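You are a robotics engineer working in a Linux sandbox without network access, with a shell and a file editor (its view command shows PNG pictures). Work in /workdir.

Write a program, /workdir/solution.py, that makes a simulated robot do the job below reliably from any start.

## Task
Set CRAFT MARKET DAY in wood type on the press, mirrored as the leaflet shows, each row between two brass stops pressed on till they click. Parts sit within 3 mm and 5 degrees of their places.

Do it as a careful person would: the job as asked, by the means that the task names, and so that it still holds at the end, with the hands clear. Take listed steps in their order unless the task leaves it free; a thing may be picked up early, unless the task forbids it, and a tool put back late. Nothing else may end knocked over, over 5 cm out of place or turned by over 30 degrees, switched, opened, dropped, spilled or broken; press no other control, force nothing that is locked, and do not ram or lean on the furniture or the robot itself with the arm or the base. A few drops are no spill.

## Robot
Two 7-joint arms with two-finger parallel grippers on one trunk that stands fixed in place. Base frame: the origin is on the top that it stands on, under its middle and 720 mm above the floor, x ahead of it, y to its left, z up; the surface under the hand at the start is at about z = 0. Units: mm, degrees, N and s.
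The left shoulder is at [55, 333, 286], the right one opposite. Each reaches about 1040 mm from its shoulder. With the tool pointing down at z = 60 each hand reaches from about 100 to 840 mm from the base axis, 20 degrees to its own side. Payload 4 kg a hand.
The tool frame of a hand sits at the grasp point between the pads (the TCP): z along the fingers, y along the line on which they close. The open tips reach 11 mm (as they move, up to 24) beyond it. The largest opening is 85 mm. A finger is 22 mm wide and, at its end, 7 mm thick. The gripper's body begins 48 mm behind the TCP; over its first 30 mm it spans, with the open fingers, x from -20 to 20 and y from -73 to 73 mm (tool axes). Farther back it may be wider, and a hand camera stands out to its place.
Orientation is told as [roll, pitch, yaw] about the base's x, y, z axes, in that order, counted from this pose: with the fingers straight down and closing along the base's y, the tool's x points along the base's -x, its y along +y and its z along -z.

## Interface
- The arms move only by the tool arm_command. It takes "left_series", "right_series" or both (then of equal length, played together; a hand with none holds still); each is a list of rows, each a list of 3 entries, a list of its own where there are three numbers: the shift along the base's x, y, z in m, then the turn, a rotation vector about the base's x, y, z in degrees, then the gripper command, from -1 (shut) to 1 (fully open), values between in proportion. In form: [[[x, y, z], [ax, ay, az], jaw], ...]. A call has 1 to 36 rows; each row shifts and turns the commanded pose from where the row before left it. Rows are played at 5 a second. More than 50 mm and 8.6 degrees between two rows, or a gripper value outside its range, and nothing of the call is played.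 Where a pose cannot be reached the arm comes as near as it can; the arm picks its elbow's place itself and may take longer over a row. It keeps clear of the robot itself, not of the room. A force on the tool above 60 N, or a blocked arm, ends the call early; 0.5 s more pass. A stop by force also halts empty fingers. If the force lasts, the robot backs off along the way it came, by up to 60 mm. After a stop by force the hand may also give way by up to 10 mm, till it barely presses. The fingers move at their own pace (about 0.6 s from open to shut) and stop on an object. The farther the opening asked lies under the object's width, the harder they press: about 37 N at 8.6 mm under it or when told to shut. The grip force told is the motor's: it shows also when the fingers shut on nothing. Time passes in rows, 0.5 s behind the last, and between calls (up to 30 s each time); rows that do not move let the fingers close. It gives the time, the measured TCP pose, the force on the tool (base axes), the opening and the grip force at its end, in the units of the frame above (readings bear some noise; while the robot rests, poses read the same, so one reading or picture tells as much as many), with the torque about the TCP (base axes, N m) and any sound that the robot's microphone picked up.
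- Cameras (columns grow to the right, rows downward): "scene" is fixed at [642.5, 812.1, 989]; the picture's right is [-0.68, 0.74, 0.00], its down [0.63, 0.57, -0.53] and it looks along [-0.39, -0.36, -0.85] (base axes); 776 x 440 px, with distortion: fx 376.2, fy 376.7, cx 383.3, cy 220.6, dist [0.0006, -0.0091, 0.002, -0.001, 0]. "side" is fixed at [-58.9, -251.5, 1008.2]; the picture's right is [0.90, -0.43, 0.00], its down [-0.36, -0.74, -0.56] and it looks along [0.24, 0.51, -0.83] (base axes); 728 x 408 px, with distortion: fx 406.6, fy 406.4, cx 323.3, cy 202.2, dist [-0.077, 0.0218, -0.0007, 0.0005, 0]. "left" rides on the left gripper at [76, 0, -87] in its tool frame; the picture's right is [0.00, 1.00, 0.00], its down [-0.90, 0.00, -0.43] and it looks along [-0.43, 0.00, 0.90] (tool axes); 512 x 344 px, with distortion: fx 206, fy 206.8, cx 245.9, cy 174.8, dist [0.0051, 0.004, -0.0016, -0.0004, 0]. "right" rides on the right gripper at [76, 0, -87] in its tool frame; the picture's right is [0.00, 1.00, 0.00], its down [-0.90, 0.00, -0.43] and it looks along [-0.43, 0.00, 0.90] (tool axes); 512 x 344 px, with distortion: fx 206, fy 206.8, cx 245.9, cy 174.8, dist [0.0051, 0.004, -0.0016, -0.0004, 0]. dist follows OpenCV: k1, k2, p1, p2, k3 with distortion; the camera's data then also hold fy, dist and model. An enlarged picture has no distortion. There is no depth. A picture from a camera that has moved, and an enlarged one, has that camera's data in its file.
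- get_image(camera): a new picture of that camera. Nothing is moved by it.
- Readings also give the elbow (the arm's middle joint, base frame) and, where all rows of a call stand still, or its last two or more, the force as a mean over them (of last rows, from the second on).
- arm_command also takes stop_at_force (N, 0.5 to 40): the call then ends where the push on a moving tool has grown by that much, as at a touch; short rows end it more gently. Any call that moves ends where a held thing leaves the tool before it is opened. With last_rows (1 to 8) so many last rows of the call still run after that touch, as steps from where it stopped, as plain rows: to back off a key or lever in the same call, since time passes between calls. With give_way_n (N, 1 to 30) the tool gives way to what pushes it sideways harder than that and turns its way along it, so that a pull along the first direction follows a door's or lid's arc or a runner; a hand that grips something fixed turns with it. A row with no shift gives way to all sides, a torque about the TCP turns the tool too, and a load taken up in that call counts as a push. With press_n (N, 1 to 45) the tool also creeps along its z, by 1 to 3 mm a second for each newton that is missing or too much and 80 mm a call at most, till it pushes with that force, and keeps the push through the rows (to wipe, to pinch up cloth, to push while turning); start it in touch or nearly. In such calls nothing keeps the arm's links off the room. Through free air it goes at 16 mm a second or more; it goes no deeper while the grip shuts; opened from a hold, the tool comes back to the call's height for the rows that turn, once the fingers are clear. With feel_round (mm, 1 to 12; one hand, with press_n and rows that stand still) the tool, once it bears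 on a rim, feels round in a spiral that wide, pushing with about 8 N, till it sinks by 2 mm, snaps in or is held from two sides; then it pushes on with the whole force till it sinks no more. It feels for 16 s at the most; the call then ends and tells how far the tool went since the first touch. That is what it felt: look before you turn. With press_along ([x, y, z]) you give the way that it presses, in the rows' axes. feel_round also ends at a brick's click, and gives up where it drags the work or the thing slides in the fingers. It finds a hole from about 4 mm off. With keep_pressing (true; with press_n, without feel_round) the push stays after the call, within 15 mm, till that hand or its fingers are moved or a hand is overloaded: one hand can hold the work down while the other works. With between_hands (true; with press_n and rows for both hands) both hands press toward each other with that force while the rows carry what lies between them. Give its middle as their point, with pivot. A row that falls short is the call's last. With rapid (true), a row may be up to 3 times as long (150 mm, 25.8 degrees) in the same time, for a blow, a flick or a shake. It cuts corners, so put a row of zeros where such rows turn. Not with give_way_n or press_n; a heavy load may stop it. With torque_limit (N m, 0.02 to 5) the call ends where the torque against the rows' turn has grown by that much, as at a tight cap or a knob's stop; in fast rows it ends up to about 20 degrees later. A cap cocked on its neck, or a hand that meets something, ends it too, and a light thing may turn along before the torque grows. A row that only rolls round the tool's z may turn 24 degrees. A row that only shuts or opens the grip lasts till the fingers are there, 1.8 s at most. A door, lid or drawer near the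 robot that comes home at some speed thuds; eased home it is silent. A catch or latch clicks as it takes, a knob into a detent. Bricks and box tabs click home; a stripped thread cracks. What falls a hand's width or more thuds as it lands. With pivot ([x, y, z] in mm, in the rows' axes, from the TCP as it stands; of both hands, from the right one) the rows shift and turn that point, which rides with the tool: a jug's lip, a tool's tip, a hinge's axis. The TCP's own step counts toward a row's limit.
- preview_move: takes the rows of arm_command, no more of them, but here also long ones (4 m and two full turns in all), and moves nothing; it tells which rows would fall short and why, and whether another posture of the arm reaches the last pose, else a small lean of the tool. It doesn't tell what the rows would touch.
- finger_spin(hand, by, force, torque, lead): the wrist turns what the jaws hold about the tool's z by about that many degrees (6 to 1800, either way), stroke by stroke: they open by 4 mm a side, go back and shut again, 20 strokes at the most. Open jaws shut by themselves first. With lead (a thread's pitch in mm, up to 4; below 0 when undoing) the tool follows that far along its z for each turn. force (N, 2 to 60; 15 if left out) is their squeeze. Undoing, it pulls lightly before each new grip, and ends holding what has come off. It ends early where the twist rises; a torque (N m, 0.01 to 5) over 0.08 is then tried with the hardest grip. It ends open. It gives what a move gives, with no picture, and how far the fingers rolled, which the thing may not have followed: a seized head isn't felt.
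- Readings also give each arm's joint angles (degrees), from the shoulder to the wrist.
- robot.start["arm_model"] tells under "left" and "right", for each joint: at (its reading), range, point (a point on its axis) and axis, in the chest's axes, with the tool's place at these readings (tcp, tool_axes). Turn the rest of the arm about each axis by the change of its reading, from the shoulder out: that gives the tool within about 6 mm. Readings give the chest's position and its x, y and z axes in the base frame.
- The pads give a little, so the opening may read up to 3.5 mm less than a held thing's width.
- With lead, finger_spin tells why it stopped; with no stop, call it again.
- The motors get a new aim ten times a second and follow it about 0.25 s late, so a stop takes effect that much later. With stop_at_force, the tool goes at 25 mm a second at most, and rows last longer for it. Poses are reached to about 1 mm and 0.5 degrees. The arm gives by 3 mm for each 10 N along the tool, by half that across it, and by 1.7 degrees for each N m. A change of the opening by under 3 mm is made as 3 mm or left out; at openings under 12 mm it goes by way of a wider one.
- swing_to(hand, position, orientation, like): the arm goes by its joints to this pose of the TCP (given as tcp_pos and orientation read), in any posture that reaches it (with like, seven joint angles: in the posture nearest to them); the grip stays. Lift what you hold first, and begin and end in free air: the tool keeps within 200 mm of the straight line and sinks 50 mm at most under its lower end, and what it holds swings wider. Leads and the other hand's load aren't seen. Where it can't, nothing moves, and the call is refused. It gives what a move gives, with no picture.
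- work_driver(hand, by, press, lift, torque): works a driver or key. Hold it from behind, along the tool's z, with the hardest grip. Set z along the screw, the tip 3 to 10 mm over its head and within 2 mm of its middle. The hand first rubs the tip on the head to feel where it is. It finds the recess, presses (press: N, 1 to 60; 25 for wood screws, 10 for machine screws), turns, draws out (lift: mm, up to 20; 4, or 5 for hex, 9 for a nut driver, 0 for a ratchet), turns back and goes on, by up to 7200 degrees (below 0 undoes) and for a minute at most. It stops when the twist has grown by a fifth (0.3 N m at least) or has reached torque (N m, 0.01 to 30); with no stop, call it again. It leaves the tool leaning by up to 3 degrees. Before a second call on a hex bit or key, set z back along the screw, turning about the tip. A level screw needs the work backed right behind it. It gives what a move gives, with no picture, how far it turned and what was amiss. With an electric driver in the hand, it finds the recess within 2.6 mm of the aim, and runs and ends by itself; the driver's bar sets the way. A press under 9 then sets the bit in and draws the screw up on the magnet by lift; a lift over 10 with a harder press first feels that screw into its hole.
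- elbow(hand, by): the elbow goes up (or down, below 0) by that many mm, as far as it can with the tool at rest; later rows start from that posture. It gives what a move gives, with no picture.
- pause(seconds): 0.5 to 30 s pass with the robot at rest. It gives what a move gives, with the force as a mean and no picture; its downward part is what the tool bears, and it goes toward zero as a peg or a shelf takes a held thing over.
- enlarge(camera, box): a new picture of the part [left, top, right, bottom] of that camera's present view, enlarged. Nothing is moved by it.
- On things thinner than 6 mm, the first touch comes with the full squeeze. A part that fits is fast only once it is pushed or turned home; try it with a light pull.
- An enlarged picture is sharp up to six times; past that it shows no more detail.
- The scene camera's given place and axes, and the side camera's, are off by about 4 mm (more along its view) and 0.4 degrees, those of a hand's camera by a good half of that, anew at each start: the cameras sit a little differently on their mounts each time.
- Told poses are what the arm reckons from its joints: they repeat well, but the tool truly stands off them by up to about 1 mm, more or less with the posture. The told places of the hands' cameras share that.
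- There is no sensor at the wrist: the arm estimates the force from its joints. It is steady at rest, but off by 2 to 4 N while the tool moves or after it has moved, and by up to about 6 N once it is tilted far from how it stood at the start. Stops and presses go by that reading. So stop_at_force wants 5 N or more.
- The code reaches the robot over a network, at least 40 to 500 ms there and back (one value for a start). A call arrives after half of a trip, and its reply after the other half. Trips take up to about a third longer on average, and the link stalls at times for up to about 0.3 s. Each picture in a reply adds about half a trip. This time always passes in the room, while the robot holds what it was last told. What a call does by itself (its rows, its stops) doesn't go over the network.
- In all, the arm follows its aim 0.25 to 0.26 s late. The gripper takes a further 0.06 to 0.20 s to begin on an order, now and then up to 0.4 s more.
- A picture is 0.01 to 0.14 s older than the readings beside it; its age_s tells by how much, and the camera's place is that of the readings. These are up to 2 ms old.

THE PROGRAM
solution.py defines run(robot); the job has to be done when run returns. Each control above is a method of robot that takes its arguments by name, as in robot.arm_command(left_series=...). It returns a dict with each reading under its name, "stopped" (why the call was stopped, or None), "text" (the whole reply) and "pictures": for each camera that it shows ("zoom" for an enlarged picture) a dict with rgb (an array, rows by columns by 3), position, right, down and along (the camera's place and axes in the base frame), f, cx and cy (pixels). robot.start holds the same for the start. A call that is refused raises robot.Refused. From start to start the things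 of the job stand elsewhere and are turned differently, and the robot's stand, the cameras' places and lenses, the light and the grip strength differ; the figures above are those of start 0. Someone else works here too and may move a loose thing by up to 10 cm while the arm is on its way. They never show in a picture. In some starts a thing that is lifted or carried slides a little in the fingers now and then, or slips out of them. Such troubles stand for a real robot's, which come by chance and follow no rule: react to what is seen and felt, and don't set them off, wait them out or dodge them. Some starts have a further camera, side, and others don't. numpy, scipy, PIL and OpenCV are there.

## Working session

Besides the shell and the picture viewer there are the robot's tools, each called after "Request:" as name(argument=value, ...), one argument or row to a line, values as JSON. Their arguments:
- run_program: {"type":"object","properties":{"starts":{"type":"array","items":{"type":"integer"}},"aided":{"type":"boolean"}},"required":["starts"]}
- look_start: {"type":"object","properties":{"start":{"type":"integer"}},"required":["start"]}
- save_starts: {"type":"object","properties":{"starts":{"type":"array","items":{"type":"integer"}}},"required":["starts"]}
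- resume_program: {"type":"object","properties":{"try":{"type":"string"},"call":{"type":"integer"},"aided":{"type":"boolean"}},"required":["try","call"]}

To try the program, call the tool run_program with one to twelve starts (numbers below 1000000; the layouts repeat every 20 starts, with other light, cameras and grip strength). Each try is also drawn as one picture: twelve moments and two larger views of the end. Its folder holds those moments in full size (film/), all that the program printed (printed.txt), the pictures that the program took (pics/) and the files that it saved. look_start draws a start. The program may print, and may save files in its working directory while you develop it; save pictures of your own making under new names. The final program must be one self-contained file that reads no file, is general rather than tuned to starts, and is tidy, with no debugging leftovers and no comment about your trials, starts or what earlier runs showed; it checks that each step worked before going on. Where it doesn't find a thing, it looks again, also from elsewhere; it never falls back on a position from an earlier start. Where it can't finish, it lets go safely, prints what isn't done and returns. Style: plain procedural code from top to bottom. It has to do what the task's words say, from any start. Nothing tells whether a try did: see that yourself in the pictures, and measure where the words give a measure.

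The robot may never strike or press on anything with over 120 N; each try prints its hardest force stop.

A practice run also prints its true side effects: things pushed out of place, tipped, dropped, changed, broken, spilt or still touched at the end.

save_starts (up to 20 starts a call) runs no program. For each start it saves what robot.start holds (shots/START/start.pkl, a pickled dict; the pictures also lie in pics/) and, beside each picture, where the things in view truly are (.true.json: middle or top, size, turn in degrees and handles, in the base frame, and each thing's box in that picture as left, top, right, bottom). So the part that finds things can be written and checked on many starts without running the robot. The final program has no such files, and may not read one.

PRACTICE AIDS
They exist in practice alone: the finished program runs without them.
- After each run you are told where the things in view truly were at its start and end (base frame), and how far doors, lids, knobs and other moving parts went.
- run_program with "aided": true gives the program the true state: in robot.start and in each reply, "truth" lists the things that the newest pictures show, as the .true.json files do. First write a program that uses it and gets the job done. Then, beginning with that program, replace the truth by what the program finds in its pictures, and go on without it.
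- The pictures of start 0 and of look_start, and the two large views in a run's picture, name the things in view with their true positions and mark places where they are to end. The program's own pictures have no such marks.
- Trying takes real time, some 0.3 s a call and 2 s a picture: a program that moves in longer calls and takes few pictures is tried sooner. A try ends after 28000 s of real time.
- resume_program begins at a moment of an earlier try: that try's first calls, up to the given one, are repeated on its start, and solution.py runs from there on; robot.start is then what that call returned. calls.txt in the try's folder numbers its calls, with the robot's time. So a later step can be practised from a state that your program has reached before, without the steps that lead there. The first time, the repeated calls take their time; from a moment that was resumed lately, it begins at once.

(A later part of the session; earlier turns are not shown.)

```bash
cd /workdir; cat src/s3_find.py src/s4_plan.py
```

```text
# ---------------------------------------------------------------- finding things

def plan_view(pic, pose, xs, ys):
    """The picture laid onto the plane of a pose, and where that plane is in sight."""
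    x, y = np.meshgrid(xs, ys)
    pixels = project(pic, apply(pose, np.stack([x, y, 0 * x], axis=-1)))
    return sample(pic.rgb, pixels), sample(pic.free, pixels, cv2.BORDER_CONSTANT) > 0


def greenness(rgb):
    """Near 1 on the bench's green top, near -1 on everything else."""
    return np.tanh(((rgb[..., 1] - np.maximum(rgb[..., 0], rgb[..., 2])) / (rgb[..., 1] + 10) - 0.06) * 25)


def tones(rgb):
    """Brightness and two colour differences, less their local mean."""
    red, green, blue = cv2.split(np.log(np.float32(rgb) + 12))
    return cv2.merge([0.12 * (red + green + blue), green - (red + blue) / 2, 0.7 * (blue - red)])


def press_sketch():
    sketch = np.full((440, 440, 3), (75, 105, 75), np.uint8)
    steel = (205, 200, 195)
    patches = [(-172, 172, -118, 200, (45, 60, 90)), (-150, 150, -113, 112, (90, 88, 88)),
               (-165, -151, -115, 140, steel), (151, 165, -115, 140, steel),
               (-40, 40, -111, -104, (190, 60, 60)), (-150, 150, 160, 200, (50, 48, 50))]
    for x0, x1, y0, y1, colour in patches + [(-148, 148, int(y) - 4, int(y) + 4, steel) for _, y in ROWS]:
        sketch[220 + y0:220 + y1, 220 + x0:220 + x1] = colour
    return sketch


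def find_press(pics):
    """The press's rough pose, and by what factor it matches better than the next best guess."""
    xs, ys = np.arange(-300, 1050, 2.5), np.arange(-950, 950, 2.5)
    size, plan = (len(xs) // 2, len(ys) // 2), 0
    for pic in pics:
        rgb, seen = plan_view(pic, shift(z=BAR_TOP), xs, ys)
        tone = cv2.resize(tones(rgb), size, interpolation=cv2.INTER_AREA)
        seen = cv2.resize(np.float32(seen), size)
        mean = cv2.GaussianBlur(tone * seen[..., None], (0, 0), 8) / (cv2.GaussianBlur(seen, (0, 0), 8)[..., None] + 1e-3)
        plan = plan + np.clip(tone - mean, -0.3, 0.3) * seen[..., None]
    sketch, matches = press_sketch(), []
    for yaw in range(0, 360, 3):
        turned = cv2.warpAffine(sketch, cv2.getRotationMatrix2D((220, 220), -yaw, 1), (440, 440), borderValue=(75, 105, 75))
        tone = cv2.resize(tones(turned), (88, 88), interpolation=cv2.INTER_AREA)
        tone -= cv2.GaussianBlur(tone, (0, 0), 8)
        _, score, _, (i, j) = cv2.minMaxLoc(cv2.matchTemplate(plan, tone, cv2.TM_CCORR))
        matches.append((score / (tone * tone).sum(), yaw, xs[2 * i] + 219, ys[2 * j] + 219))
    score, yaw, x, y = max(matches)
    rival = max(match[0] for match in matches if abs(wrap(match[1] - yaw)) > 20)
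    return shift(x, y) @ turn(z=yaw), score / max(rival, 1e-6)


def find_leaflet(pics, press):
    """The pose of the middle of the leaflet's foot, and how well the pictures agree with it."""
    greens = [np.float32(greenness(pic.rgb)) * pic.free for pic in pics]
    best = np.array([0.0, 210.0, 0.0])
    for spans, steps, edge in (((720, 132, 24), (16, 12, 4), 14), ((24, 15, 4), (4, 3, 1), 7)):
        foot = np.linspace(-210 + edge, 210 - edge, 11)
        board = np.vstack([corners(foot, (0,), (edge,)), corners(foot[[0, -1]], (0,), (50, 100)),
                           corners(foot[::5], (0,), (150, 280))])
        points = np.vstack([apply(turn(x=-LEAFLET_LEAN), board), corners(foot, (-edge,), (0,)),
                            corners((-210 - edge, 210 + edge), (-edge, 0, edge), (0,))])
        wanted = np.r_[-np.ones(len(board)), np.ones(len(points) - len(board))]
        tries = best + corners(*(np.arange(-span, span + 1, step) for span, step in zip(spans, steps)))
        cos, sin = np.cos(np.radians(tries[:, 2:])), np.sin(np.radians(tries[:, 2:]))
        x, y, z = points.T
        spots = apply(press, np.stack([tries[:, :1] + cos * x - sin * y, tries[:, 1:2] + sin * x + cos * y, z + 0 * cos], axis=-1))
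        votes = np.array([sample(green, project(pic, spots), cv2.BORDER_CONSTANT) for pic, green in zip(pics, greens)])
        # One sight of the bench behind a point outweighs sights of things that stand before it.
        green = np.where(votes > 0, 3 * votes, votes).sum(0) / (np.where(votes > 0, 3, 1) * abs(votes)).sum(0).clip(0.5)
        scores = green @ wanted / len(wanted)
        best = tries[scores.argmax()]
    return press @ shift(*best[:2]) @ turn(z=best[2]), scores.max()


PATCH = np.arange(-37, 38, 2.0)


@functools.lru_cache(maxsize=None)
def letter_patterns():
    """For each letter at each yaw: its label, its wood as a pattern, the pattern's extent, and its block."""
    def filled(outlines, yaw):
        canvas = np.zeros((8 * len(PATCH),) * 2, np.uint8)
        turned = [np.array(outline) @ turn(z=yaw)[:2, :2].T for outline in outlines]
        cv2.fillPoly(canvas, [np.int32(np.round(4 * (outline + 38) - 0.5)) for outline in turned], 255)
        return cv2.resize(canvas, (len(PATCH),) * 2, interpolation=cv2.INTER_AREA).ravel() / np.float32(255)

    labels, patterns, extents, blocks = list(itertools.product(GLYPHS, range(0, 360, 6))), [], [], []
    for kind, yaw in labels:
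        block, extent = (filled([np.array([(1, 1), (-1, 1), (-1, -1), (1, -1)]) * (WIDTH[kind] / 2 + rim, LENGTH / 2 + rim)], yaw)
                         for rim in (0, 2))
        wood = block - filled(GLYPHS[kind], yaw)
        pattern = extent * (wood - wood @ extent / extent.sum())
        patterns.append(pattern / math.sqrt(pattern @ wood))
        extents.append(extent)
        blocks.append(block / block.sum())
    return labels, np.array(patterns).T, np.array(extents).T, np.array(blocks).T


def match_letter(pic, spot, reach=18):
    """The letter that lies face up near a spot (a level pose on what bears it), or None."""
    labels, patterns, extents, blocks = letter_patterns()
    grid = np.arange(PATCH[0] - reach, PATCH[-1] + reach + 1, 2.0)
    rgb, seen = plan_view(pic, spot @ shift(z=TYPE_HEIGHT - 1), np.repeat(grid, 2) + np.tile((-0.5, 0.5), len(grid)),
                          np.repeat(grid, 2) + np.tile((-0.5, 0.5), len(grid)))
    rgb = cv2.resize(rgb * seen[..., None], (len(grid),) * 2, interpolation=cv2.INTER_AREA)
    yellow, warm = (np.lib.stride_tricks.sliding_window_view(image, (len(PATCH),) * 2).reshape(-1, len(PATCH) ** 2)
                    for image in (rgb @ CONTRASTS[YELLOW], np.clip((rgb[..., 0] - rgb[..., 1]) / 8, 0, 1)))
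    variation = yellow ** 2 @ extents - (yellow @ extents) ** 2 / extents.sum(0)
    scores = (yellow @ patterns) / np.sqrt(np.maximum(variation, 0) + 2000) + warm @ blocks - 1
    found = []
    for column in np.argsort(-scores.max(0))[:12]:
        (kind, yaw), index = labels[column], scores[:, column].argmax()
        if scores[index, column] > 0.3 and all(kind != other.kind or abs(wrap(yaw - other.yaw)) > 30 for other in found):
            row, col = divmod(index, reach + 1)
            pose = spot @ shift(2 * col - reach, 2 * row - reach) @ turn(z=yaw)
            pose, share = fit(pic, pose, part_edges(kind), (3, 3, 1, 0.3, 0.3, 4), [(0, 3, 1), (1, 3, 1), (5, 4, 2)])
            found.append(Record(kind=kind, yaw=yaw, pose=pose, share=share, score=scores[index, column] + share))
    best = max(found, key=lambda part: part.score, default=None)
    return best if best and best.share > 0.7 and best.score > 1.2 else None


def match_stop(pic, spot, reach=8):
    """The stop that stands near a spot, or None."""
    pose, share = fit(pic, spot, part_edges(STOP), (4, 4, 1, 0.3, 0.3, 0.01), [(0, reach, 1), (1, reach, 1)])
    top = sample(pic.rgb, project(pic, apply(pose, ring(6, STOP_HEIGHT)))[None])[0]
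    even = np.ptp(top.mean(1)) < 0.65 * top.mean() and greenness(top).mean() < -0.3
    return Record(kind=STOP, pose=pose, share=share, score=2 * share) if share > 0.55 and even else None


def share_in_sight(pic, part):
    outline = silhouette(pic, part.pose, body_of(part.kind), WARM)
    points = np.linspace(outline[:, :3], outline[:, 3:6], 4, endpoint=False)
    return sample(pic.free, project(pic, apply(part.pose, points)), cv2.BORDER_CONSTANT).mean()


def find_parts(pic, bench, known):
    """The parts that lie on the bench beside the known blocks, and the spots where something else lies."""
    xs, ys = np.arange(-700, 701, 2.0), np.arange(-350, 461, 2.0)
    rgb, seen = plan_view(cover(pic, known, 1), bench @ shift(z=15), xs, ys)
    something = cv2.morphologyEx(np.uint8(seen & (greenness(rgb) < 0)), cv2.MORPH_CLOSE, np.ones((2, 2)))
    depth = 2 * cv2.GaussianBlur(cv2.distanceTransform(something, cv2.DIST_L2, 5), (0, 0), 1.5)
    warmth = cv2.blur(np.float32(rgb @ CONTRASTS[WARM] > 25), (7, 7))
    rows, cols = np.nonzero((depth == cv2.dilate(depth, np.ones((13, 13)))) & (depth > 4) & (depth < 36))
    parts, others = [], []
    for row, col in sorted(zip(rows, cols), key=lambda cell: -depth[cell]):
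        spot = bench @ shift(xs[col], ys[row])
        round_it = sample(pic.rgb, project(pic, apply(spot, ring(55, 10)))[None])
        if any(distance(part_solid(part), spot[:3, 3]) < 8 for part in parts) or np.mean(greenness(round_it) > 0) < 0.2:
            continue
        part = match_stop(pic, spot) if depth[row, col] < 13 else None
        part = part or (match_letter(pic, spot) if depth[row, col] > 8 else None)
        if part and share_in_sight(pic, part) > 0.8 and all(apart(part.pose, other.pose) > 18 for other in parts):
            parts.append(part)
        elif warmth[row, col] > 0.4:
            others.append(spot[:3, 3])
    return parts, others


# ---------------------------------------------------------------- keeping clear

ROOMY = 10.0


def solid(pose, xs, ys, zs, radius=0.0):
    """A box whose upright edges are padded by a radius."""
    spans = np.array([xs, ys, zs], float)
    return Record(into=inv(pose @ shift(*spans.mean(1))), half=(spans[:, 1] - spans[:, 0]) / 2, radius=radius)


def rod(a, b, radius, beyond=0.0):
    along = np.subtract(b, a)
    axis = np.cross((0, 0, 1), along)
    angle = math.degrees(math.atan2(norm(axis), along[2]))
    pose = shift(*a) @ turn(*(axis * angle / (norm(axis) + 1e-9)))
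    return solid(pose, (0, 0), (0, 0), (-beyond, norm(along) + beyond), radius)


def part_solid(part):
    if part.kind == STOP:
        return solid(part.pose, (0, 0), (0, 0), (0, STOP_HEIGHT), 10)
    half = WIDTH[part.kind] / 2
    return solid(part.pose, (-half, half), (-LENGTH / 2, LENGTH / 2), (0, TYPE_HEIGHT))


def walls(job):
    return [solid(job.press, (-2000, 2000), (480, 900), (0, 2000)),
            solid(job.press, (-2000, -950), (-2000, 500), (0, 2000))]


def fixtures(job):
    """The bench, the press, the leaflet, the wall with its shelf, and the robot's fixed parts."""
    press, base = job.press, np.eye(4)
    things = [solid(base, (-3000, 3000), (-3000, 3000), (-500, 0)),
              solid(press, (-172, 172), (-118, 215), (0, BED)),
              rod(*apply(press, [(-150, 172, 66), (150, 172, 66)]), 24),
              solid(press, (-167, 167), (163, 181), (0, 144)),
              solid(press, (-800, 800), (305, 500), (772, 1100)),
              solid(press, (380, 1000), (300, 500), (0, 75)),
              solid(base, (0, 0), (0, 0), (0, 48), 58),
              solid(base, (0, 0), (0, 0), (0, 100), 36),
              solid(base, (-85, 50), (-10, 10), (82, 122), 32),
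              rod((0, 0, 110), (-200, 0, 900), 32)] + walls(job)
    for side in (-1, 1):
        things.append(solid(press @ shift(160 * side), (-11, 11), (-118, 215), (0, 31)))
        things.append(solid(press @ shift(159 * side), (-11, 11), (140, 205), (0, 99)))
        things.append(solid(press @ shift(540 * side), (-15, 15), (420, 500), (650, 780)))
        things += [solid(press @ shift(181 * side, y), (-12, 12), (-13, 13), (0, 14)) for y in (-98, 170)]
    things += [solid(press, (-148, 148), (y - 4, y + 4), (0, BAR_TOP)) for _, y in ROWS]
    things += [solid(press, (x, x), (y, y), (0, PIN_TOP), 3) for x, y in PINS]
    for x, y, _ in job.shoulder.values():
        things += [solid(base, (x, x), (y, y), (0, 345), 56), solid(base, (x - 66, x), (y - 32, y + 32), (0, 150))]
    if job.leaflet is None:
        return things + [solid(press, (-800, -100), (100, 500), (0, 275))]
    return things + [solid(job.leaflet @ turn(x=-LEAFLET_LEAN), (-225, 225), (-8, 20), (-10, 310)),
                     solid(job.leaflet, (-225, 225), (65, 200), (0, 150))]


def arm_solids(job, hand, tool):
    arm = posture(job, hand, tool[None])
    joints = [job.shoulder[hand], arm.elbow[0], arm.wrist[0], tool[:3, 3]]
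    return [rod(a, b, radius, 45) for a, b, radius in zip(joints, joints[1:], (70, 70, 95))]


def obstacles(job, hand, without=None, parked=False):
    """All that this hand has to keep clear of; the other arm is where it stands now, or parked."""
    other = other_hand(hand)
    tool = job.home[other] if parked else tool_now(job, other)
    parts = [part for part in job.loose + job.placed if part is not without]
    return fixtures(job) + arm_solids(job, other, tool) + [part_solid(part) for part in parts]


def distance(thing, points):
    x, y, z = np.moveaxis(abs(apply(thing.into, points)) - thing.half, -1, 0)
    flat = np.hypot(np.maximum(x, 0), np.maximum(y, 0)) + np.minimum(np.maximum(x, y), 0) - thing.radius
    return np.hypot(np.maximum(flat, 0), np.maximum(z, 0)) + np.minimum(np.maximum(flat, z), 0)


def posture(job, hand, tools):
    """How the arm stands for each tool pose with its elbow up, and how far that is from its limits."""
    shoulder = job.shoulder[hand]
    wrist = tools[:, :3, 3] - HAND_LENGTH * tools[:, :3, 2]
    x, y, z = (wrist - shoulder).T
    span, bearing = np.sqrt(x * x + y * y + z * z), np.arctan2(y, x)
    rise = np.arctan2(z, np.hypot(x, y)) + np.arccos(
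        np.clip((UPPER_ARM ** 2 + span ** 2 - FOREARM ** 2) / (2 * UPPER_ARM * span), -1, 1))
    elbow = shoulder + UPPER_ARM * np.c_[np.cos(rise) * np.cos(bearing), np.cos(rise) * np.sin(bearing), np.sin(rise)]
    forearm = (wrist - elbow) / norm(wrist - elbow, axis=1, keepdims=True)
    across = np.c_[np.sin(bearing), -np.cos(bearing), 0 * bearing]
    m = np.stack([np.cross(across, forearm), across, forearm], axis=1) @ tools[:, :3, :3]
    twist = np.degrees(np.arctan2(m[:, 1, 0] - m[:, 0, 1], m[:, 0, 0] + m[:, 1, 1]))
    bend = np.degrees(np.arccos(np.clip(m[:, 2, 2], -1, 1)))
    roll = wrap(2 * np.degrees(np.arctan2(m[:, 1, 2], m[:, 0, 2]))) / 2 * np.minimum(bend / 25, 1)
    stretch = np.min([span - SHORTEST, LONGEST - span, 4 * (114 - bend), 4 * (86 - np.degrees(rise)),
                      4 * (168 - abs(np.degrees(bearing)))], axis=0)
    return Record(wrist=wrist, elbow=elbow, bearing=np.degrees(bearing), twist=twist, stretch=stretch,
                  winding=np.minimum(178 - abs(twist), 205 - abs(twist - roll)))


def clearance(job, hand, tools, shape, things):
    """For each tool pose the least gap between the hand or its arm and the things, up to ROOMY."""
    gap = np.full(len(tools), ROOMY)
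    for group in shape:
        middle = (group[:, :3].min(0) + group[:, :3].max(0)) / 2
        size = (norm(group[:, :3] - middle, axis=1) + group[:, 3]).max()
        middles = tools[:, :3, :3] @ middle + tools[:, :3, 3]
        for thing in things:
            near = np.flatnonzero((distance(thing, middles) - size < gap) & (gap > -6))
            if len(near):
                points = group[:, :3] @ tools[near, :3, :3].transpose(0, 2, 1) + tools[near, None, :3, 3]
                gap[near] = np.minimum(gap[near], (distance(thing, points) - group[:, 3]).min(1))
    arm = posture(job, hand, tools)
    links = np.concatenate([np.linspace(arm.wrist, arm.elbow, 6), np.linspace(arm.elbow, job.shoulder[hand], 7)[1:4]])
    for thing in things:
        if thing.half[2] > 60:
            gap = np.minimum(gap, distance(thing, links).min(0) - 52)
    return gap


def strain(job, hand, tools, shape, things, heights=(0,)):
    """How awkward each tool pose is, also when raised by these heights; infinite where it won't do."""
    cost = np.zeros(len(tools))
    for height in heights:
        arm = posture(job, hand, shift(z=height) @ tools)
        here = 2 * np.maximum(1 - arm.stretch / 45, 0) ** 2 + 2 * np.maximum(1 - arm.winding / 45, 0) ** 2
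        cost = np.maximum(cost, np.where((arm.stretch > 4) & (arm.winding > 2), here, np.inf))
    gap = np.full(len(tools), ROOMY)
    for height in heights:
        left = np.flatnonzero(np.isfinite(cost) & (gap > 1))
        gap[left] = np.minimum(gap[left], clearance(job, hand, shift(z=height) @ tools[left], shape, things))
    return np.where(gap > 1, cost + 4 * np.maximum(1 - gap / 5, 0) ** 2, np.inf)


# ---------------------------------------------------------------- ways for a hand

def tools_from(coords):
    """Tool poses from rows of x, y, z, yaw, tilt and roll."""
    coords = np.reshape(coords, (-1, 6))
    tools = np.tile(np.eye(4), (len(coords), 1, 1))
    tools[:, :3, :3] = Rotation.from_euler("ZYX", coords[:, 3:], degrees=True).as_matrix()
    tools[:, :3, 3] = coords[:, :3]
    return tools @ DOWN


def coords_of(tool):
    return np.r_[tool[:3, 3], Rotation.from_matrix((tool @ DOWN)[:3, :3]).as_euler("ZYX", degrees=True)]


def steps_along(waypoints, length, angle):
    coords = [waypoints[:1]]
    for a, b in zip(waypoints, waypoints[1:]):
        count = math.ceil(max(norm(b[:3] - a[:3]) / length, norm(b[3:] - a[3:]) / angle, 1e-6))
        coords.append(np.linspace(a, b, count + 1)[1:])
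    return tools_from(np.vstack(coords))


def routes(job, hand, start, goal, shape, things, climb, twist_now=None):
    """Yields clear ways from one tool pose to another as waypoints, the shortest first."""
    ends = np.array([start, goal])
    a, b, arm = coords_of(start), coords_of(goal), posture(job, hand, ends)
    twist = arm.twist[0] if twist_now is None else twist_now + wrap(arm.twist[0] - twist_now)
    spin = (twist - arm.twist[1]) + (arm.bearing[1] - arm.bearing[0])
    b[3] = a[3] + spin + wrap(b[3] - a[3] - spin)
    end_gaps = clearance(job, hand, ends, shape, things) - 0.5
    shoulder = job.shoulder[hand][:2]
    radii = norm(arm.wrist[:, :2] - shoulder, axis=1)
    chance = np.random.default_rng(1)
    ways = [np.array([a, b])]
    for count in (1, 1, 1, 2, 2, 2, 3, 4) * 80:
        shares = np.sort(chance.uniform(0, 1, (count, 3)), axis=0)[:, [0, 0, 0, 1, 2, 2]]
        vias = a + shares * (b - a)
        if count > 2:
            # These ways lead the wrist round the arm's own base.
            shares = np.linspace(0, 1, count + 2)[1:-1]
            vias = a + shares[:, None] * (b - a)
            bearing = np.radians(np.interp(shares, (0, 1), arm.bearing))
            radius = np.interp(shares, (0, 1), radii) + chance.uniform(-20, 100)
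            vias[:, :2] = (shoulder + radius[:, None] * np.c_[np.cos(bearing), np.sin(bearing)]
                           + HAND_LENGTH * tools_from(vias)[:, :2, 2])
        scatter = np.array([150, 150, 0, 35, 15 if climb > 50 else 0, 0]) / max(count - 1, 1)
        vias += chance.uniform(0.1, 1) * chance.normal(size=(count, 6)) * scatter
        vias[:, 2] += climb * chance.uniform(0, 1) ** 2
        ways.append(np.vstack([a, vias, b]))
    ways.sort(key=lambda way: norm(np.diff(way, axis=0) * (1, 1, 1.5, 1.5, 1.5, 1.5), axis=1).sum())
    for way in ways:
        tools = steps_along(way, 14, 4)
        along = posture(job, hand, tools)
        twists = np.unwrap(along.twist, period=360) + (twist - along.twist[0])
        if along.stretch.min() < min(arm.stretch.min() - 1, 12) or abs(twists).max() > max(178, abs(twist) + 2):
            continue
        if along.winding.min() < min(arm.winding.min() - 8, 0) and abs(twist) < 170:
            continue
        count = np.arange(len(tools))
        needed = np.minimum(np.minimum(end_gaps[0] + 1.2 * count, end_gaps[1] + 1.2 * count[::-1]), 8)
        if all((clearance(job, hand, tools[part], shape, things) >= needed[part]).all()
               for part in (slice(2, None, 5), slice(None))):
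            yield way


def home_of(job, hand):
    """A place where the arm waits, high up and away from the press."""
    x, y, _ = job.shoulder[hand]
    bearings = np.arange(-140, 141, 10)
    tools = tools_from([(x + radius * math.cos(math.radians(b)), y + radius * math.sin(math.radians(b)), z, b + 180, 0, 0)
                        for radius, z in ((330, 170), (360, 230), (430, 310)) for b in bearings])
    wide = [group + (0, 0, 0, 25) for group in hand_shape(85)]
    cost = strain(job, hand, tools, wide, fixtures(job))
    outward = np.sign(y) * (tools[:, 1, 3] - y)
    from_press = norm(tools[:, :2, 3] - job.press[:2, 3], axis=1)
    return tools[np.argmin(100 * cost - np.minimum(outward, 160) - np.minimum(from_press, 380) - 0.3 * tools[:, 0, 3])]


def viewpoints(job, hand, target, distance_off, parked=True):
    """Tool poses from which the hand's camera sees the target ahead of the fingers, and their strain."""
    tools = tools_from([(0, 0, 0, yaw, tilt, 0) for yaw in range(0, 360, 15) for tilt in (0, 10, 20, 30, 40, 50)])
    sight = CAMERA @ turn(x=10) @ shift(z=distance_off)
    tools[:, :3, 3] = target - (tools @ sight)[:, :3, 3]
    slant = np.degrees(np.arccos(np.clip(-(tools @ sight)[:, 2, 2], -1, 1)))
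    wide = [group + (0, 0, 0, 15) for group in hand_shape(85)]
    things = obstacles(job, hand, parked=parked)
    rays = np.linspace(target + (0, 0, 50), (tools @ CAMERA)[:, :3, 3], 12)
    hidden = np.min([distance(thing, rays).min(0) for thing in fixtures(job)[1:]], axis=0)
    return tools, strain(job, hand, tools, wide, things) + (slant / 30) ** 2 + 2 * np.clip(1 - hidden / 30, 0, 2)


def other_hand(hand):
    return HANDS[1 - HANDS.index(hand)]


def tool_now(job, hand):
    turned = np.eye(4)
    turned[:3, :3] = Rotation.from_euler("xyz", job.now[hand + "_orientation"], degrees=True).as_matrix()
    return shift(*job.now[hand + "_tcp_pos"]) @ turned @ DOWN
```

```bash
cd /workdir; cat src/s5_move.py src/s6_prep.py src/s7_track.py src/s8_grip.py
```

```text
# ---------------------------------------------------------------- moving and looking

def rows_through(job, hand, tools):
    jaw = float(np.clip(job.opening[hand] / 42.5 - 1, -1, 1))
    return [[((b[:3, 3] - a[:3, 3]) / 1000).tolist(), six_of(b @ inv(a))[3:].tolist(), jaw]
            for a, b in zip(tools, tools[1:])]


def can_follow(job, hand, waypoints):
    """Asks the robot whether its arm gets through these waypoints."""
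    reply = job.robot.preview_move(**{hand + "_series": rows_through(job, hand, steps_along(waypoints, 400, 60))})
    return "fall short" not in reply["text"]


def play(job, hand, rows, **options):
    """Plays rows till they end or something stops them; tells whether they ran to their end."""
    for first in range(0, len(rows), 36):
        job.now = job.robot.arm_command(**{hand + "_series": rows[first:first + 36]}, **options)
        if job.now["stopped"]:
            return False
    return True


def move(job, hand, goal, step=45.0, **options):
    """A straight move to a tool pose nearby."""
    a, b = coords_of(tool_now(job, hand)), coords_of(goal)
    b[3] = a[3] + wrap(b[3] - a[3])
    return play(job, hand, rows_through(job, hand, steps_along(np.array([a, b]), step, 8)), **options)


def set_opening(job, hand, opening):
    job.opening[hand] = opening
    play(job, hand, rows_through(job, hand, [np.eye(4)] * 2))


def opening_now(job, hand):
    return float(job.now[hand + "_gripper_width"])


def twist_now(job, hand):
    angles = job.now[hand + "_joint angles"]
    return (angles[4] + angles[6]) * job.twist_sign[hand]


def raise_elbow(job, hand, allowed):
    """The elbow wanders off during long moves, while the ways are planned with it upright."""
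    upright = posture(job, hand, tool_now(job, hand)[None])
    if norm(upright.elbow[0] - job.now[hand + "_elbow"]) > allowed and upright.winding[0] > 25:
        job.now = job.robot.elbow(hand=hand, by=float(upright.elbow[0, 2] - job.now[hand + "_elbow"][2] + 30))


def follow(job, hand, way):
    """Goes along a way, in short stages where the elbow has little room; False if it does not arrive."""
    tools = steps_along(way, 45, 8)
    room = min(distance(thing, posture(job, hand, tools).elbow).min() for thing in walls(job)) - 55
    stage = 36 if room > 250 else 4 if room < 150 else 8
    for first in range(0, len(tools) - 1, stage):
        if not play(job, hand, rows_through(job, hand, tools[first:first + stage + 1])):
            return False
        if norm(six_of(inv(tools[:first + stage + 1][-1]) @ tool_now(job, hand))) > 8:
            return False
        raise_elbow(job, hand, min(room / 3, 110))
    return True


def travel(job, hand, goal, shape=None, things=None, climb=250.0):
    """Takes the hand to a tool pose by a clear way; False if there is none."""
    shape = shape or hand_shape(round(max(opening_now(job, hand), job.opening[hand])))
    things = things or obstacles(job, hand)
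    found = routes(job, hand, tool_now(job, hand), goal, shape, things, climb, twist_now(job, hand))
    for way in itertools.islice(found, 0, 30, 6):
        if can_follow(job, hand, way):
            return follow(job, hand, way)
    return False


def look(job, hand, target=None, zoom=1.0):
    """A picture from a hand's camera, enlarged round the target, with the fingers marked as in the way."""
    lens = job.lens[hand]
    size = np.array(lens.rgb.shape[1::-1], float)
    lens.pose = tool_now(job, hand) @ CAMERA
    middle = size / 2 if target is None else project(lens, target)
    middle = np.clip(middle, size / zoom / 2, size - size / zoom / 2)
    box = np.round(np.r_[middle - size / zoom / 2, middle + size / zoom / 2]).astype(int)
    shot = job.robot.enlarge(camera=hand, box=box.tolist())["pictures"]["zoom"]
    pic = picture_from(shot, job.mount[hand], job.balance[hand])
    pic.tool = pic.told @ inv(CAMERA)
    # Moves are commanded in the arm's own reckoning, which differs a little from the camera's.
    pic.to_arm = tool_now(job, hand) @ inv(pic.tool)
    return cover(pic, [apply(pic.tool, block) for block in gripper_blocks(opening_now(job, hand))])


# ---------------------------------------------------------------- getting to know the scene

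def new_job(robot):
    start = robot.start
    job = Record(robot=robot, now=start, press=None, leaflet=None, loose=[], placed=[], views=[], hints=[], scans=[], shunned=[],
                 held=None,
                 lens={}, mount={}, balance={}, opening={}, shoulder={}, twist_sign={}, base_sign={}, home={})
    chest = np.eye(4)
    chest[:3] = np.c_[np.transpose(start["chest axes"]), start["chest position"]]
    for hand in HANDS:
        model = start["arm_model"][hand]
        job.shoulder[hand] = apply(chest, (*model["point"][0][:2], model["point"][1][2]))
        job.twist_sign[hand] = np.sign(np.dot(model["axis"][6], model["tool_axes"][2]))
        job.base_sign[hand] = np.sign(model["axis"][0][2])
        job.lens[hand] = picture_from(start["pictures"][hand])
        job.mount[hand], job.balance[hand], job.opening[hand] = np.eye(4), np.ones(3), 85.0
    for name, shot in start["pictures"].items():
        pic = picture_from(shot)
        if name in HANDS:
            pic = cover(pic, [apply(tool_now(job, name), block) for block in gripper_blocks(85)], 4)
        job.views.append(pic)
    return job


def park(job, hand):
    """Takes an empty hand to its waiting place, by the joints if its posture allows no other way."""
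    home = job.home[hand]
    if norm(six_of(inv(home) @ tool_now(job, hand))) < 6 or travel(job, hand, home):
        return
    here = tool_now(job, hand)
    for height in (380, 340, 300):
        if here[2, 3] > height - 10 or travel(job, hand, shift(z=height - here[2, 3]) @ here):
            break
    else:
        raise Trouble(f"the {hand} hand finds no way up")
    bearing = posture(job, hand, home[None]).bearing[0]
    job.now = job.robot.swing_to(hand=hand, position=(home[:3, 3] + (0, 0, 60)).tolist(),
                                 orientation=[0.0, 0.0, float(coords_of(home)[3])],
                                 like=[float(bearing * job.base_sign[hand]), 0, 0, 105, 0, 75, 0])
    move(job, hand, home)


def reach(job, hand, goal):
    """Takes an empty hand to a tool pose, with the other arm out of the way."""
    park(job, other_hand(hand))
    if travel(job, hand, goal):
        return True
    park(job, hand)
    return travel(job, hand, goal)


def view(job, hand, target, distance_off, zoom, unlike=()):
    """A picture of a place from above, taken with another yaw than those named; None if out of reach."""
    tools, cost = viewpoints(job, hand, target, distance_off)
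    yaws = np.array([coords_of(tool)[3] for tool in tools])
    cost += 0.2 * abs(wrap(yaws - coords_of(tool_now(job, hand))[3])) / 90
    for yaw in unlike:
        cost += 4 * np.maximum(1 - abs(wrap(yaws - yaw)) / 75, 0)
    for index in np.argsort(cost)[:9:3]:
        if np.isfinite(cost[index]) and reach(job, hand, tools[index]):
            return look(job, hand, target, zoom)
    return None


def solve_mounts(job, sightings):
    """The press's pose and the cameras' true places on the hands, from sightings of the press."""
    def unpack(values):
        mounts = {hand: nudge(values[3 + 6 * k:9 + 6 * k]) for k, hand in enumerate(HANDS)}
        return job.press @ shift(*values[:2]) @ turn(z=values[2]), mounts

    def misfit(values):
        press, mounts = unpack(values)
        errors = [six_of(inv(press) @ told @ mounts[hand] @ seen) / (0.5, 0.5, 0.5, 0.3, 0.3, 0.1)
                  for hand, told, seen in sightings]
        return np.concatenate(errors + [values[3:] / np.tile((1.5, 1.5, 3, 0.3, 0.3, 0.3), 2)])

    job.press, job.mount = unpack(least_squares(misfit, np.zeros(15), loss="soft_l1").x)


def calibrate(job):
    """Each hand looks at the press from three sides."""
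    pics, sightings = [], []
    for hand in HANDS:
        yaws = []
        for _ in range(5):
            pic = view(job, hand, apply(job.press, (0, 0, BAR_TOP)), 250, 1.5, yaws)
            if pic is None:
                break
            yaws.append(coords_of(pic.tool)[3])
            pose, share = fit(pic, job.press, press_edges(), (10, 10, 4, 0.3, 0.3, 3),
                              [(0, 20, 2), (1, 20, 2), (2, 6, 3), (5, 4, 1)])
            if share > 0.5:
                pics.append((hand, pic))
                sightings.append((hand, pic.told, inv(pic.pose) @ pose))
                solve_mounts(job, sightings)
            if sum(h == hand for h, _ in pics) == 3:
                break
    if not pics:
        raise Trouble("the press is not where it seemed to be")
    for k, (hand, pic) in enumerate(pics):
        pic.pose = pic.told @ job.mount[hand]
        pose, _ = fit(pic, job.press, press_edges(), (2, 2, 2, 0.2, 0.2, 0.5))
        sightings[k] = (hand, pic.told, inv(pic.pose) @ pose)
        rgb, seen = plan_view(pic, pose @ shift(z=BED), np.arange(-130, 131, 5), np.array([-50, -36, -22, 22, 36, 50]))
        grey = np.median(rgb[seen], axis=0)
        job.balance[hand] = job.balance[hand] * (grey.mean() / grey) ** (1 / sum(h == hand for h, _ in pics))
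    solve_mounts(job, sightings)


# ---------------------------------------------------------------- keeping track of the parts

SURVEY = ((330, 110), (330, -120), (0, -200), (-340, -120), (-340, 70))
NEEDED = [STOP] * 6 + [kind for word, _ in ROWS for kind in word]


def known_blocks(job):
    blocks = [apply(job.press, corners((-172, 172), (-118, 215), (0, 28))),
              apply(job.press, np.vstack([corners((-169, 169), (140, 205), (0, 99)), corners((-167, 167), (172,), (144,))])),
              apply(job.leaflet @ turn(x=-LEAFLET_LEAN), corners((-220, 220), (0, 5), (0, 305)))]
    return blocks + [apply(part.pose, body_of(part.kind)) for part in job.placed]


def is_gone(pic, part):
    """Whether the picture shows bare bench where the part should be."""
    pixels = project(pic, apply(part.pose, 0.6 * body_of(part.kind) + (0, 0, 4)))[None]
    seen = sample(pic.free, pixels, cv2.BORDER_CONSTANT) > 0
    return np.mean(seen & (greenness(sample(pic.rgb, pixels)) > 0)) > 0.4


def take_in(job, pic):
    """Brings the list of loose parts up to date with a picture; gives the parts that it shows."""
    parts, spots = find_parts(pic, job.press, known_blocks(job))
    for part in parts:
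        part.range = norm(apply(inv(pic.pose), part.pose[:3, 3])) / part.share ** 2
        same = [old for old in job.loose if apart(old.pose, part.pose) < 18]
        if len(same) == 1 and same[0].kind == part.kind and same[0].range < part.range and apart(same[0].pose, part.pose) < 5:
            continue
        job.loose = [old for old in job.loose if apart(old.pose, part.pose) >= 18] + [part]
    for old in list(job.loose):
        if all(apart(old.pose, part.pose) >= 18 for part in parts) and is_gone(pic, old):
            job.loose = [part for part in job.loose if part is not old]
            job.hints.insert(0, old.pose[:3, 3])
    job.hints = [spot for spot in job.hints + spots
                 if all(distance(part_solid(part), spot) > 15 for part in job.loose)]
    return parts


def missing(job):
    kinds = list(NEEDED)
    for part in job.placed + job.loose:
        if part.kind in kinds:
            kinds.remove(part.kind)
    return kinds


def scan(job, target, distance_off):
    """Looks at a place on the bench from a side from which it has not been scanned yet."""
    unlike = [yaw for place, yaw in job.scans if norm(place - target) < 90]
    costs = {hand: viewpoints(job, hand, target, distance_off)[1].min() + norm(target - job.shoulder[hand]) / 400
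             for hand in HANDS}
    for hand in sorted(HANDS, key=costs.get):
        pic = view(job, hand, target, distance_off, 1.3, unlike)
        if pic is not None:
            job.scans.append((target, coords_of(pic.tool)[3]))
            job.views.append(pic)
            take_in(job, pic)
            return pic
    return None


def search(job, kinds, tries):
    """Scans the likely places, then the whole bench, till no part of these kinds is missing."""
    everywhere = itertools.cycle(SURVEY + ((-480, 20), (500, 0), (250, -230), (-250, -230)))
    for attempt in range(tries):
        if not set(kinds) & set(missing(job)):
            break
        if job.hints and attempt % 3 < 2:
            target = np.r_[job.hints[0][:2], 20]
            job.hints = [spot for spot in job.hints if norm(spot - target) > 70]
            scan(job, target, 260)
        else:
            scan(job, apply(job.press, (*next(everywhere), 20)), 320)


def survey(job):
    for x, y in SURVEY:
        scan(job, apply(job.press, (x, y, 20)), 320)
    job.leaflet, _ = find_leaflet(job.views, job.press)
    search(job, NEEDED, 6)


def doubt(job, part):
    """Takes a part that was not seen where it should be off the list, and looks there again from higher up."""
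    job.loose = [other for other in job.loose if other is not part]
    scan(job, np.r_[part.pose[:2, 3], 20], 260)
    return False


# ---------------------------------------------------------------- choosing a grip

CARRY_HEIGHT, JAW_ROOM = 54.0, 7.5


def span_of(kind, crosswise=False):
    return WIDTH[kind] if crosswise or kind == STOP else LENGTH


@functools.lru_cache(maxsize=None)
def grips_for(kind, crosswise=False):
    """Ways to hold a part: tool poses in its frame, and how poorly each one holds."""
    pad = corners(np.linspace(-11, 11, 12), (0,), tip_of(span_of(kind, crosswise)) - np.linspace(0, 30, 16))
    if kind == STOP:
        top, yaws, asides, floors = STOP_HEIGHT, (0,), (0, -4, 4), (3, 6)
    else:
        room = span_of(kind, not crosswise) / 2 - 7
        top, yaws, floors = SHOULDER, (90, 270) if crosswise else (0, 180), (4, 9)
        asides = [aside for aside in (0, -6, 6, -12, 12) if abs(aside) <= room]
    tools, costs = [], []
    for yaw, tilt, aside, floor in itertools.product(yaws, (-20, -10, 0, 10, 20, 30, 40, 45, 50), asides, floors):
        tool = turn(y=tilt) @ DOWN
        points = apply(tool, pad)
        up = floor - points[:, 2].min()
        tools.append(turn(z=yaw) @ shift(aside - points[points[:, 2] + up <= top, 0].mean(), 0, up) @ tool)
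        costs.append(0.6 * ((tilt - 3) / 30) ** 2 + 0.6 * (aside / 8) ** 2 + 0.9 * (floor > floors[0]))
    return np.array(tools), np.array(costs)


def lookalikes(kind, pose):
    """All the poses that a part in this pose may as well be said to have."""
    return np.array([pose @ turn(z=yaw) for yaw in (range(0, 360, 15) if kind == STOP else (0,))])


def raised(pose):
    """A part's pose at the height at which it is carried."""
    return shift(z=max(CARRY_HEIGHT - pose[2, 3], 25)) @ pose


def grip_strain(job, hand, poses, grips, span, without=None):
    """For each pose of a part and each grip: the strain of having the open hand there and above."""
    tools = (poses[:, None] @ grips).reshape(-1, 4, 4)
    lift = (raised(poses[0]) - poses[0])[2, 3]
    cost = strain(job, hand, tools, hand_shape(round(span + JAW_ROOM)), obstacles(job, hand, without, parked=True),
                  (0, lift / 2, lift))
    for shunned_hand, tool in job.shunned:
        if shunned_hand == hand:
            unlike = norm(tools[:, :3, 3] - tool[:3, 3], axis=1) / 15 + norm(tools[:, :3, :3] - tool[:3, :3], axis=(1, 2)) * 4
            cost += 6 * np.exp(-unlike)
    return cost.reshape(len(poses), len(grips))


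def holds(job, hand, kind, pose, part=None, crosswise=False):
    """For each grip: the best of the poses that a part lying here may be said to have, and the cost."""
    grips, poorness = grips_for(kind, crosswise)
    poses = lookalikes(kind, pose)
    costs = grip_strain(job, hand, poses, grips, span_of(kind, crosswise), part)
    return [Record(hand=hand, part=part, span=span_of(kind, crosswise), grip=grip, pose=poses[costs[:, k].argmin()],
                   strain=costs[:, k].min(), cost=costs[:, k].min() + poorness[k] + crosswise / 2)
            for k, grip in enumerate(grips)]


def plan_of(hold, end, cost, final):
    return Record(hand=hold.hand, part=hold.part, span=hold.span, grip=hold.grip, start=hold.pose, end=end,
                  cost=cost, final=final, in_hand=inv(hold.grip))


def cheapest(options, count):
    return sorted((option for option in options if np.isfinite(option.cost)), key=lambda option: option.cost)[:count]


def free_spots(job, without=None):
    """Level poses where the bench has been seen bare and nothing lies."""
    spots = apply(job.press, corners(np.arange(-520, 521, 40), np.arange(-280, 201, 40), (0,)))
    discs = spots[:, None] + np.vstack([ring(45, 0, 16), ring(22, 0, 8)])
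    bare = np.any([((greenness(sample(pic.rgb, project(pic, discs))) > 0)
                    & (sample(pic.free, project(pic, discs), cv2.BORDER_CONSTANT) > 0)).all(1) for pic in job.views], axis=0)
    things = fixtures(job)[1:] + [part_solid(part) for part in job.loose if part is not without]
    room = np.min([distance(thing, spots + (0, 0, 12)) for thing in things], axis=0)
    return [shift(*spot) @ turn(z=yaw_of(job.press)) for spot in spots[bare & (room > 52)]]


def strain_on_bench(job, hold, spots):
    """The strain of a hold for each spot and each of twelve yaws."""
    poses = np.array([spot @ turn(z=yaw) for spot in spots for yaw in range(0, 360, 30)])
    return poses, grip_strain(job, hold.hand, poses, hold.grip[None], hold.span, hold.part).reshape(len(spots), 12)


def relay_plans(job, kind, picks, puts):
    """Plans that lay a part down on the bench so that it can then be gripped as its goal demands."""
    spots = free_spots(job)
    if not spots or not puts:
        return []
    onward = np.min([strain_on_bench(job, put, spots)[1] + put.cost for put in puts], axis=0)
    onward = onward.min(1, keepdims=True) if kind == STOP else onward
    plans = []
    for pick in picks:
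        poses, costs = strain_on_bench(job, pick, spots)
        costs = (costs + onward).ravel() + pick.cost + 1.5
        costs += [apart(pose, pick.pose) / 500 + apart(pose, job.press) / 800 + abs(wrap(yaw_of(pose) - yaw_of(pick.pose))) / 400
                  for pose in poses]
        plans.append(plan_of(pick, poses[costs.argmin()], costs.min(), False))
    return plans


def choose_plan(job, kind, goal):
    """The best way to bring a loose part of this kind to its goal, or nearer to it; None if there is none."""
    parts = [part for part in job.loose if part.kind == kind]
    plans, picks, puts = [], [], []
    for hand in HANDS:
        ends = holds(job, hand, kind, goal)
        puts += cheapest(ends, 3)
        for part in parts:
            starts = holds(job, hand, kind, part.pose, part)
            picks += cheapest(starts, 2)
            plans += [plan_of(start, end.pose, start.cost + end.strain + apart(part.pose, goal) / 2000, True)
                      for start, end in zip(starts, ends)]
    plans = cheapest(plans, 1)
    if puts and (not plans or plans[0].cost > cheapest(puts, 1)[0].cost + 2.5):
        if kind != STOP:
            for hand, part in itertools.product(HANDS, parts):
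                picks += cheapest(holds(job, hand, kind, part.pose, part, crosswise=True), 2)
        plans = cheapest(plans + relay_plans(job, kind, cheapest(picks, 8), puts), 1)
    return plans[0] if plans else None
```

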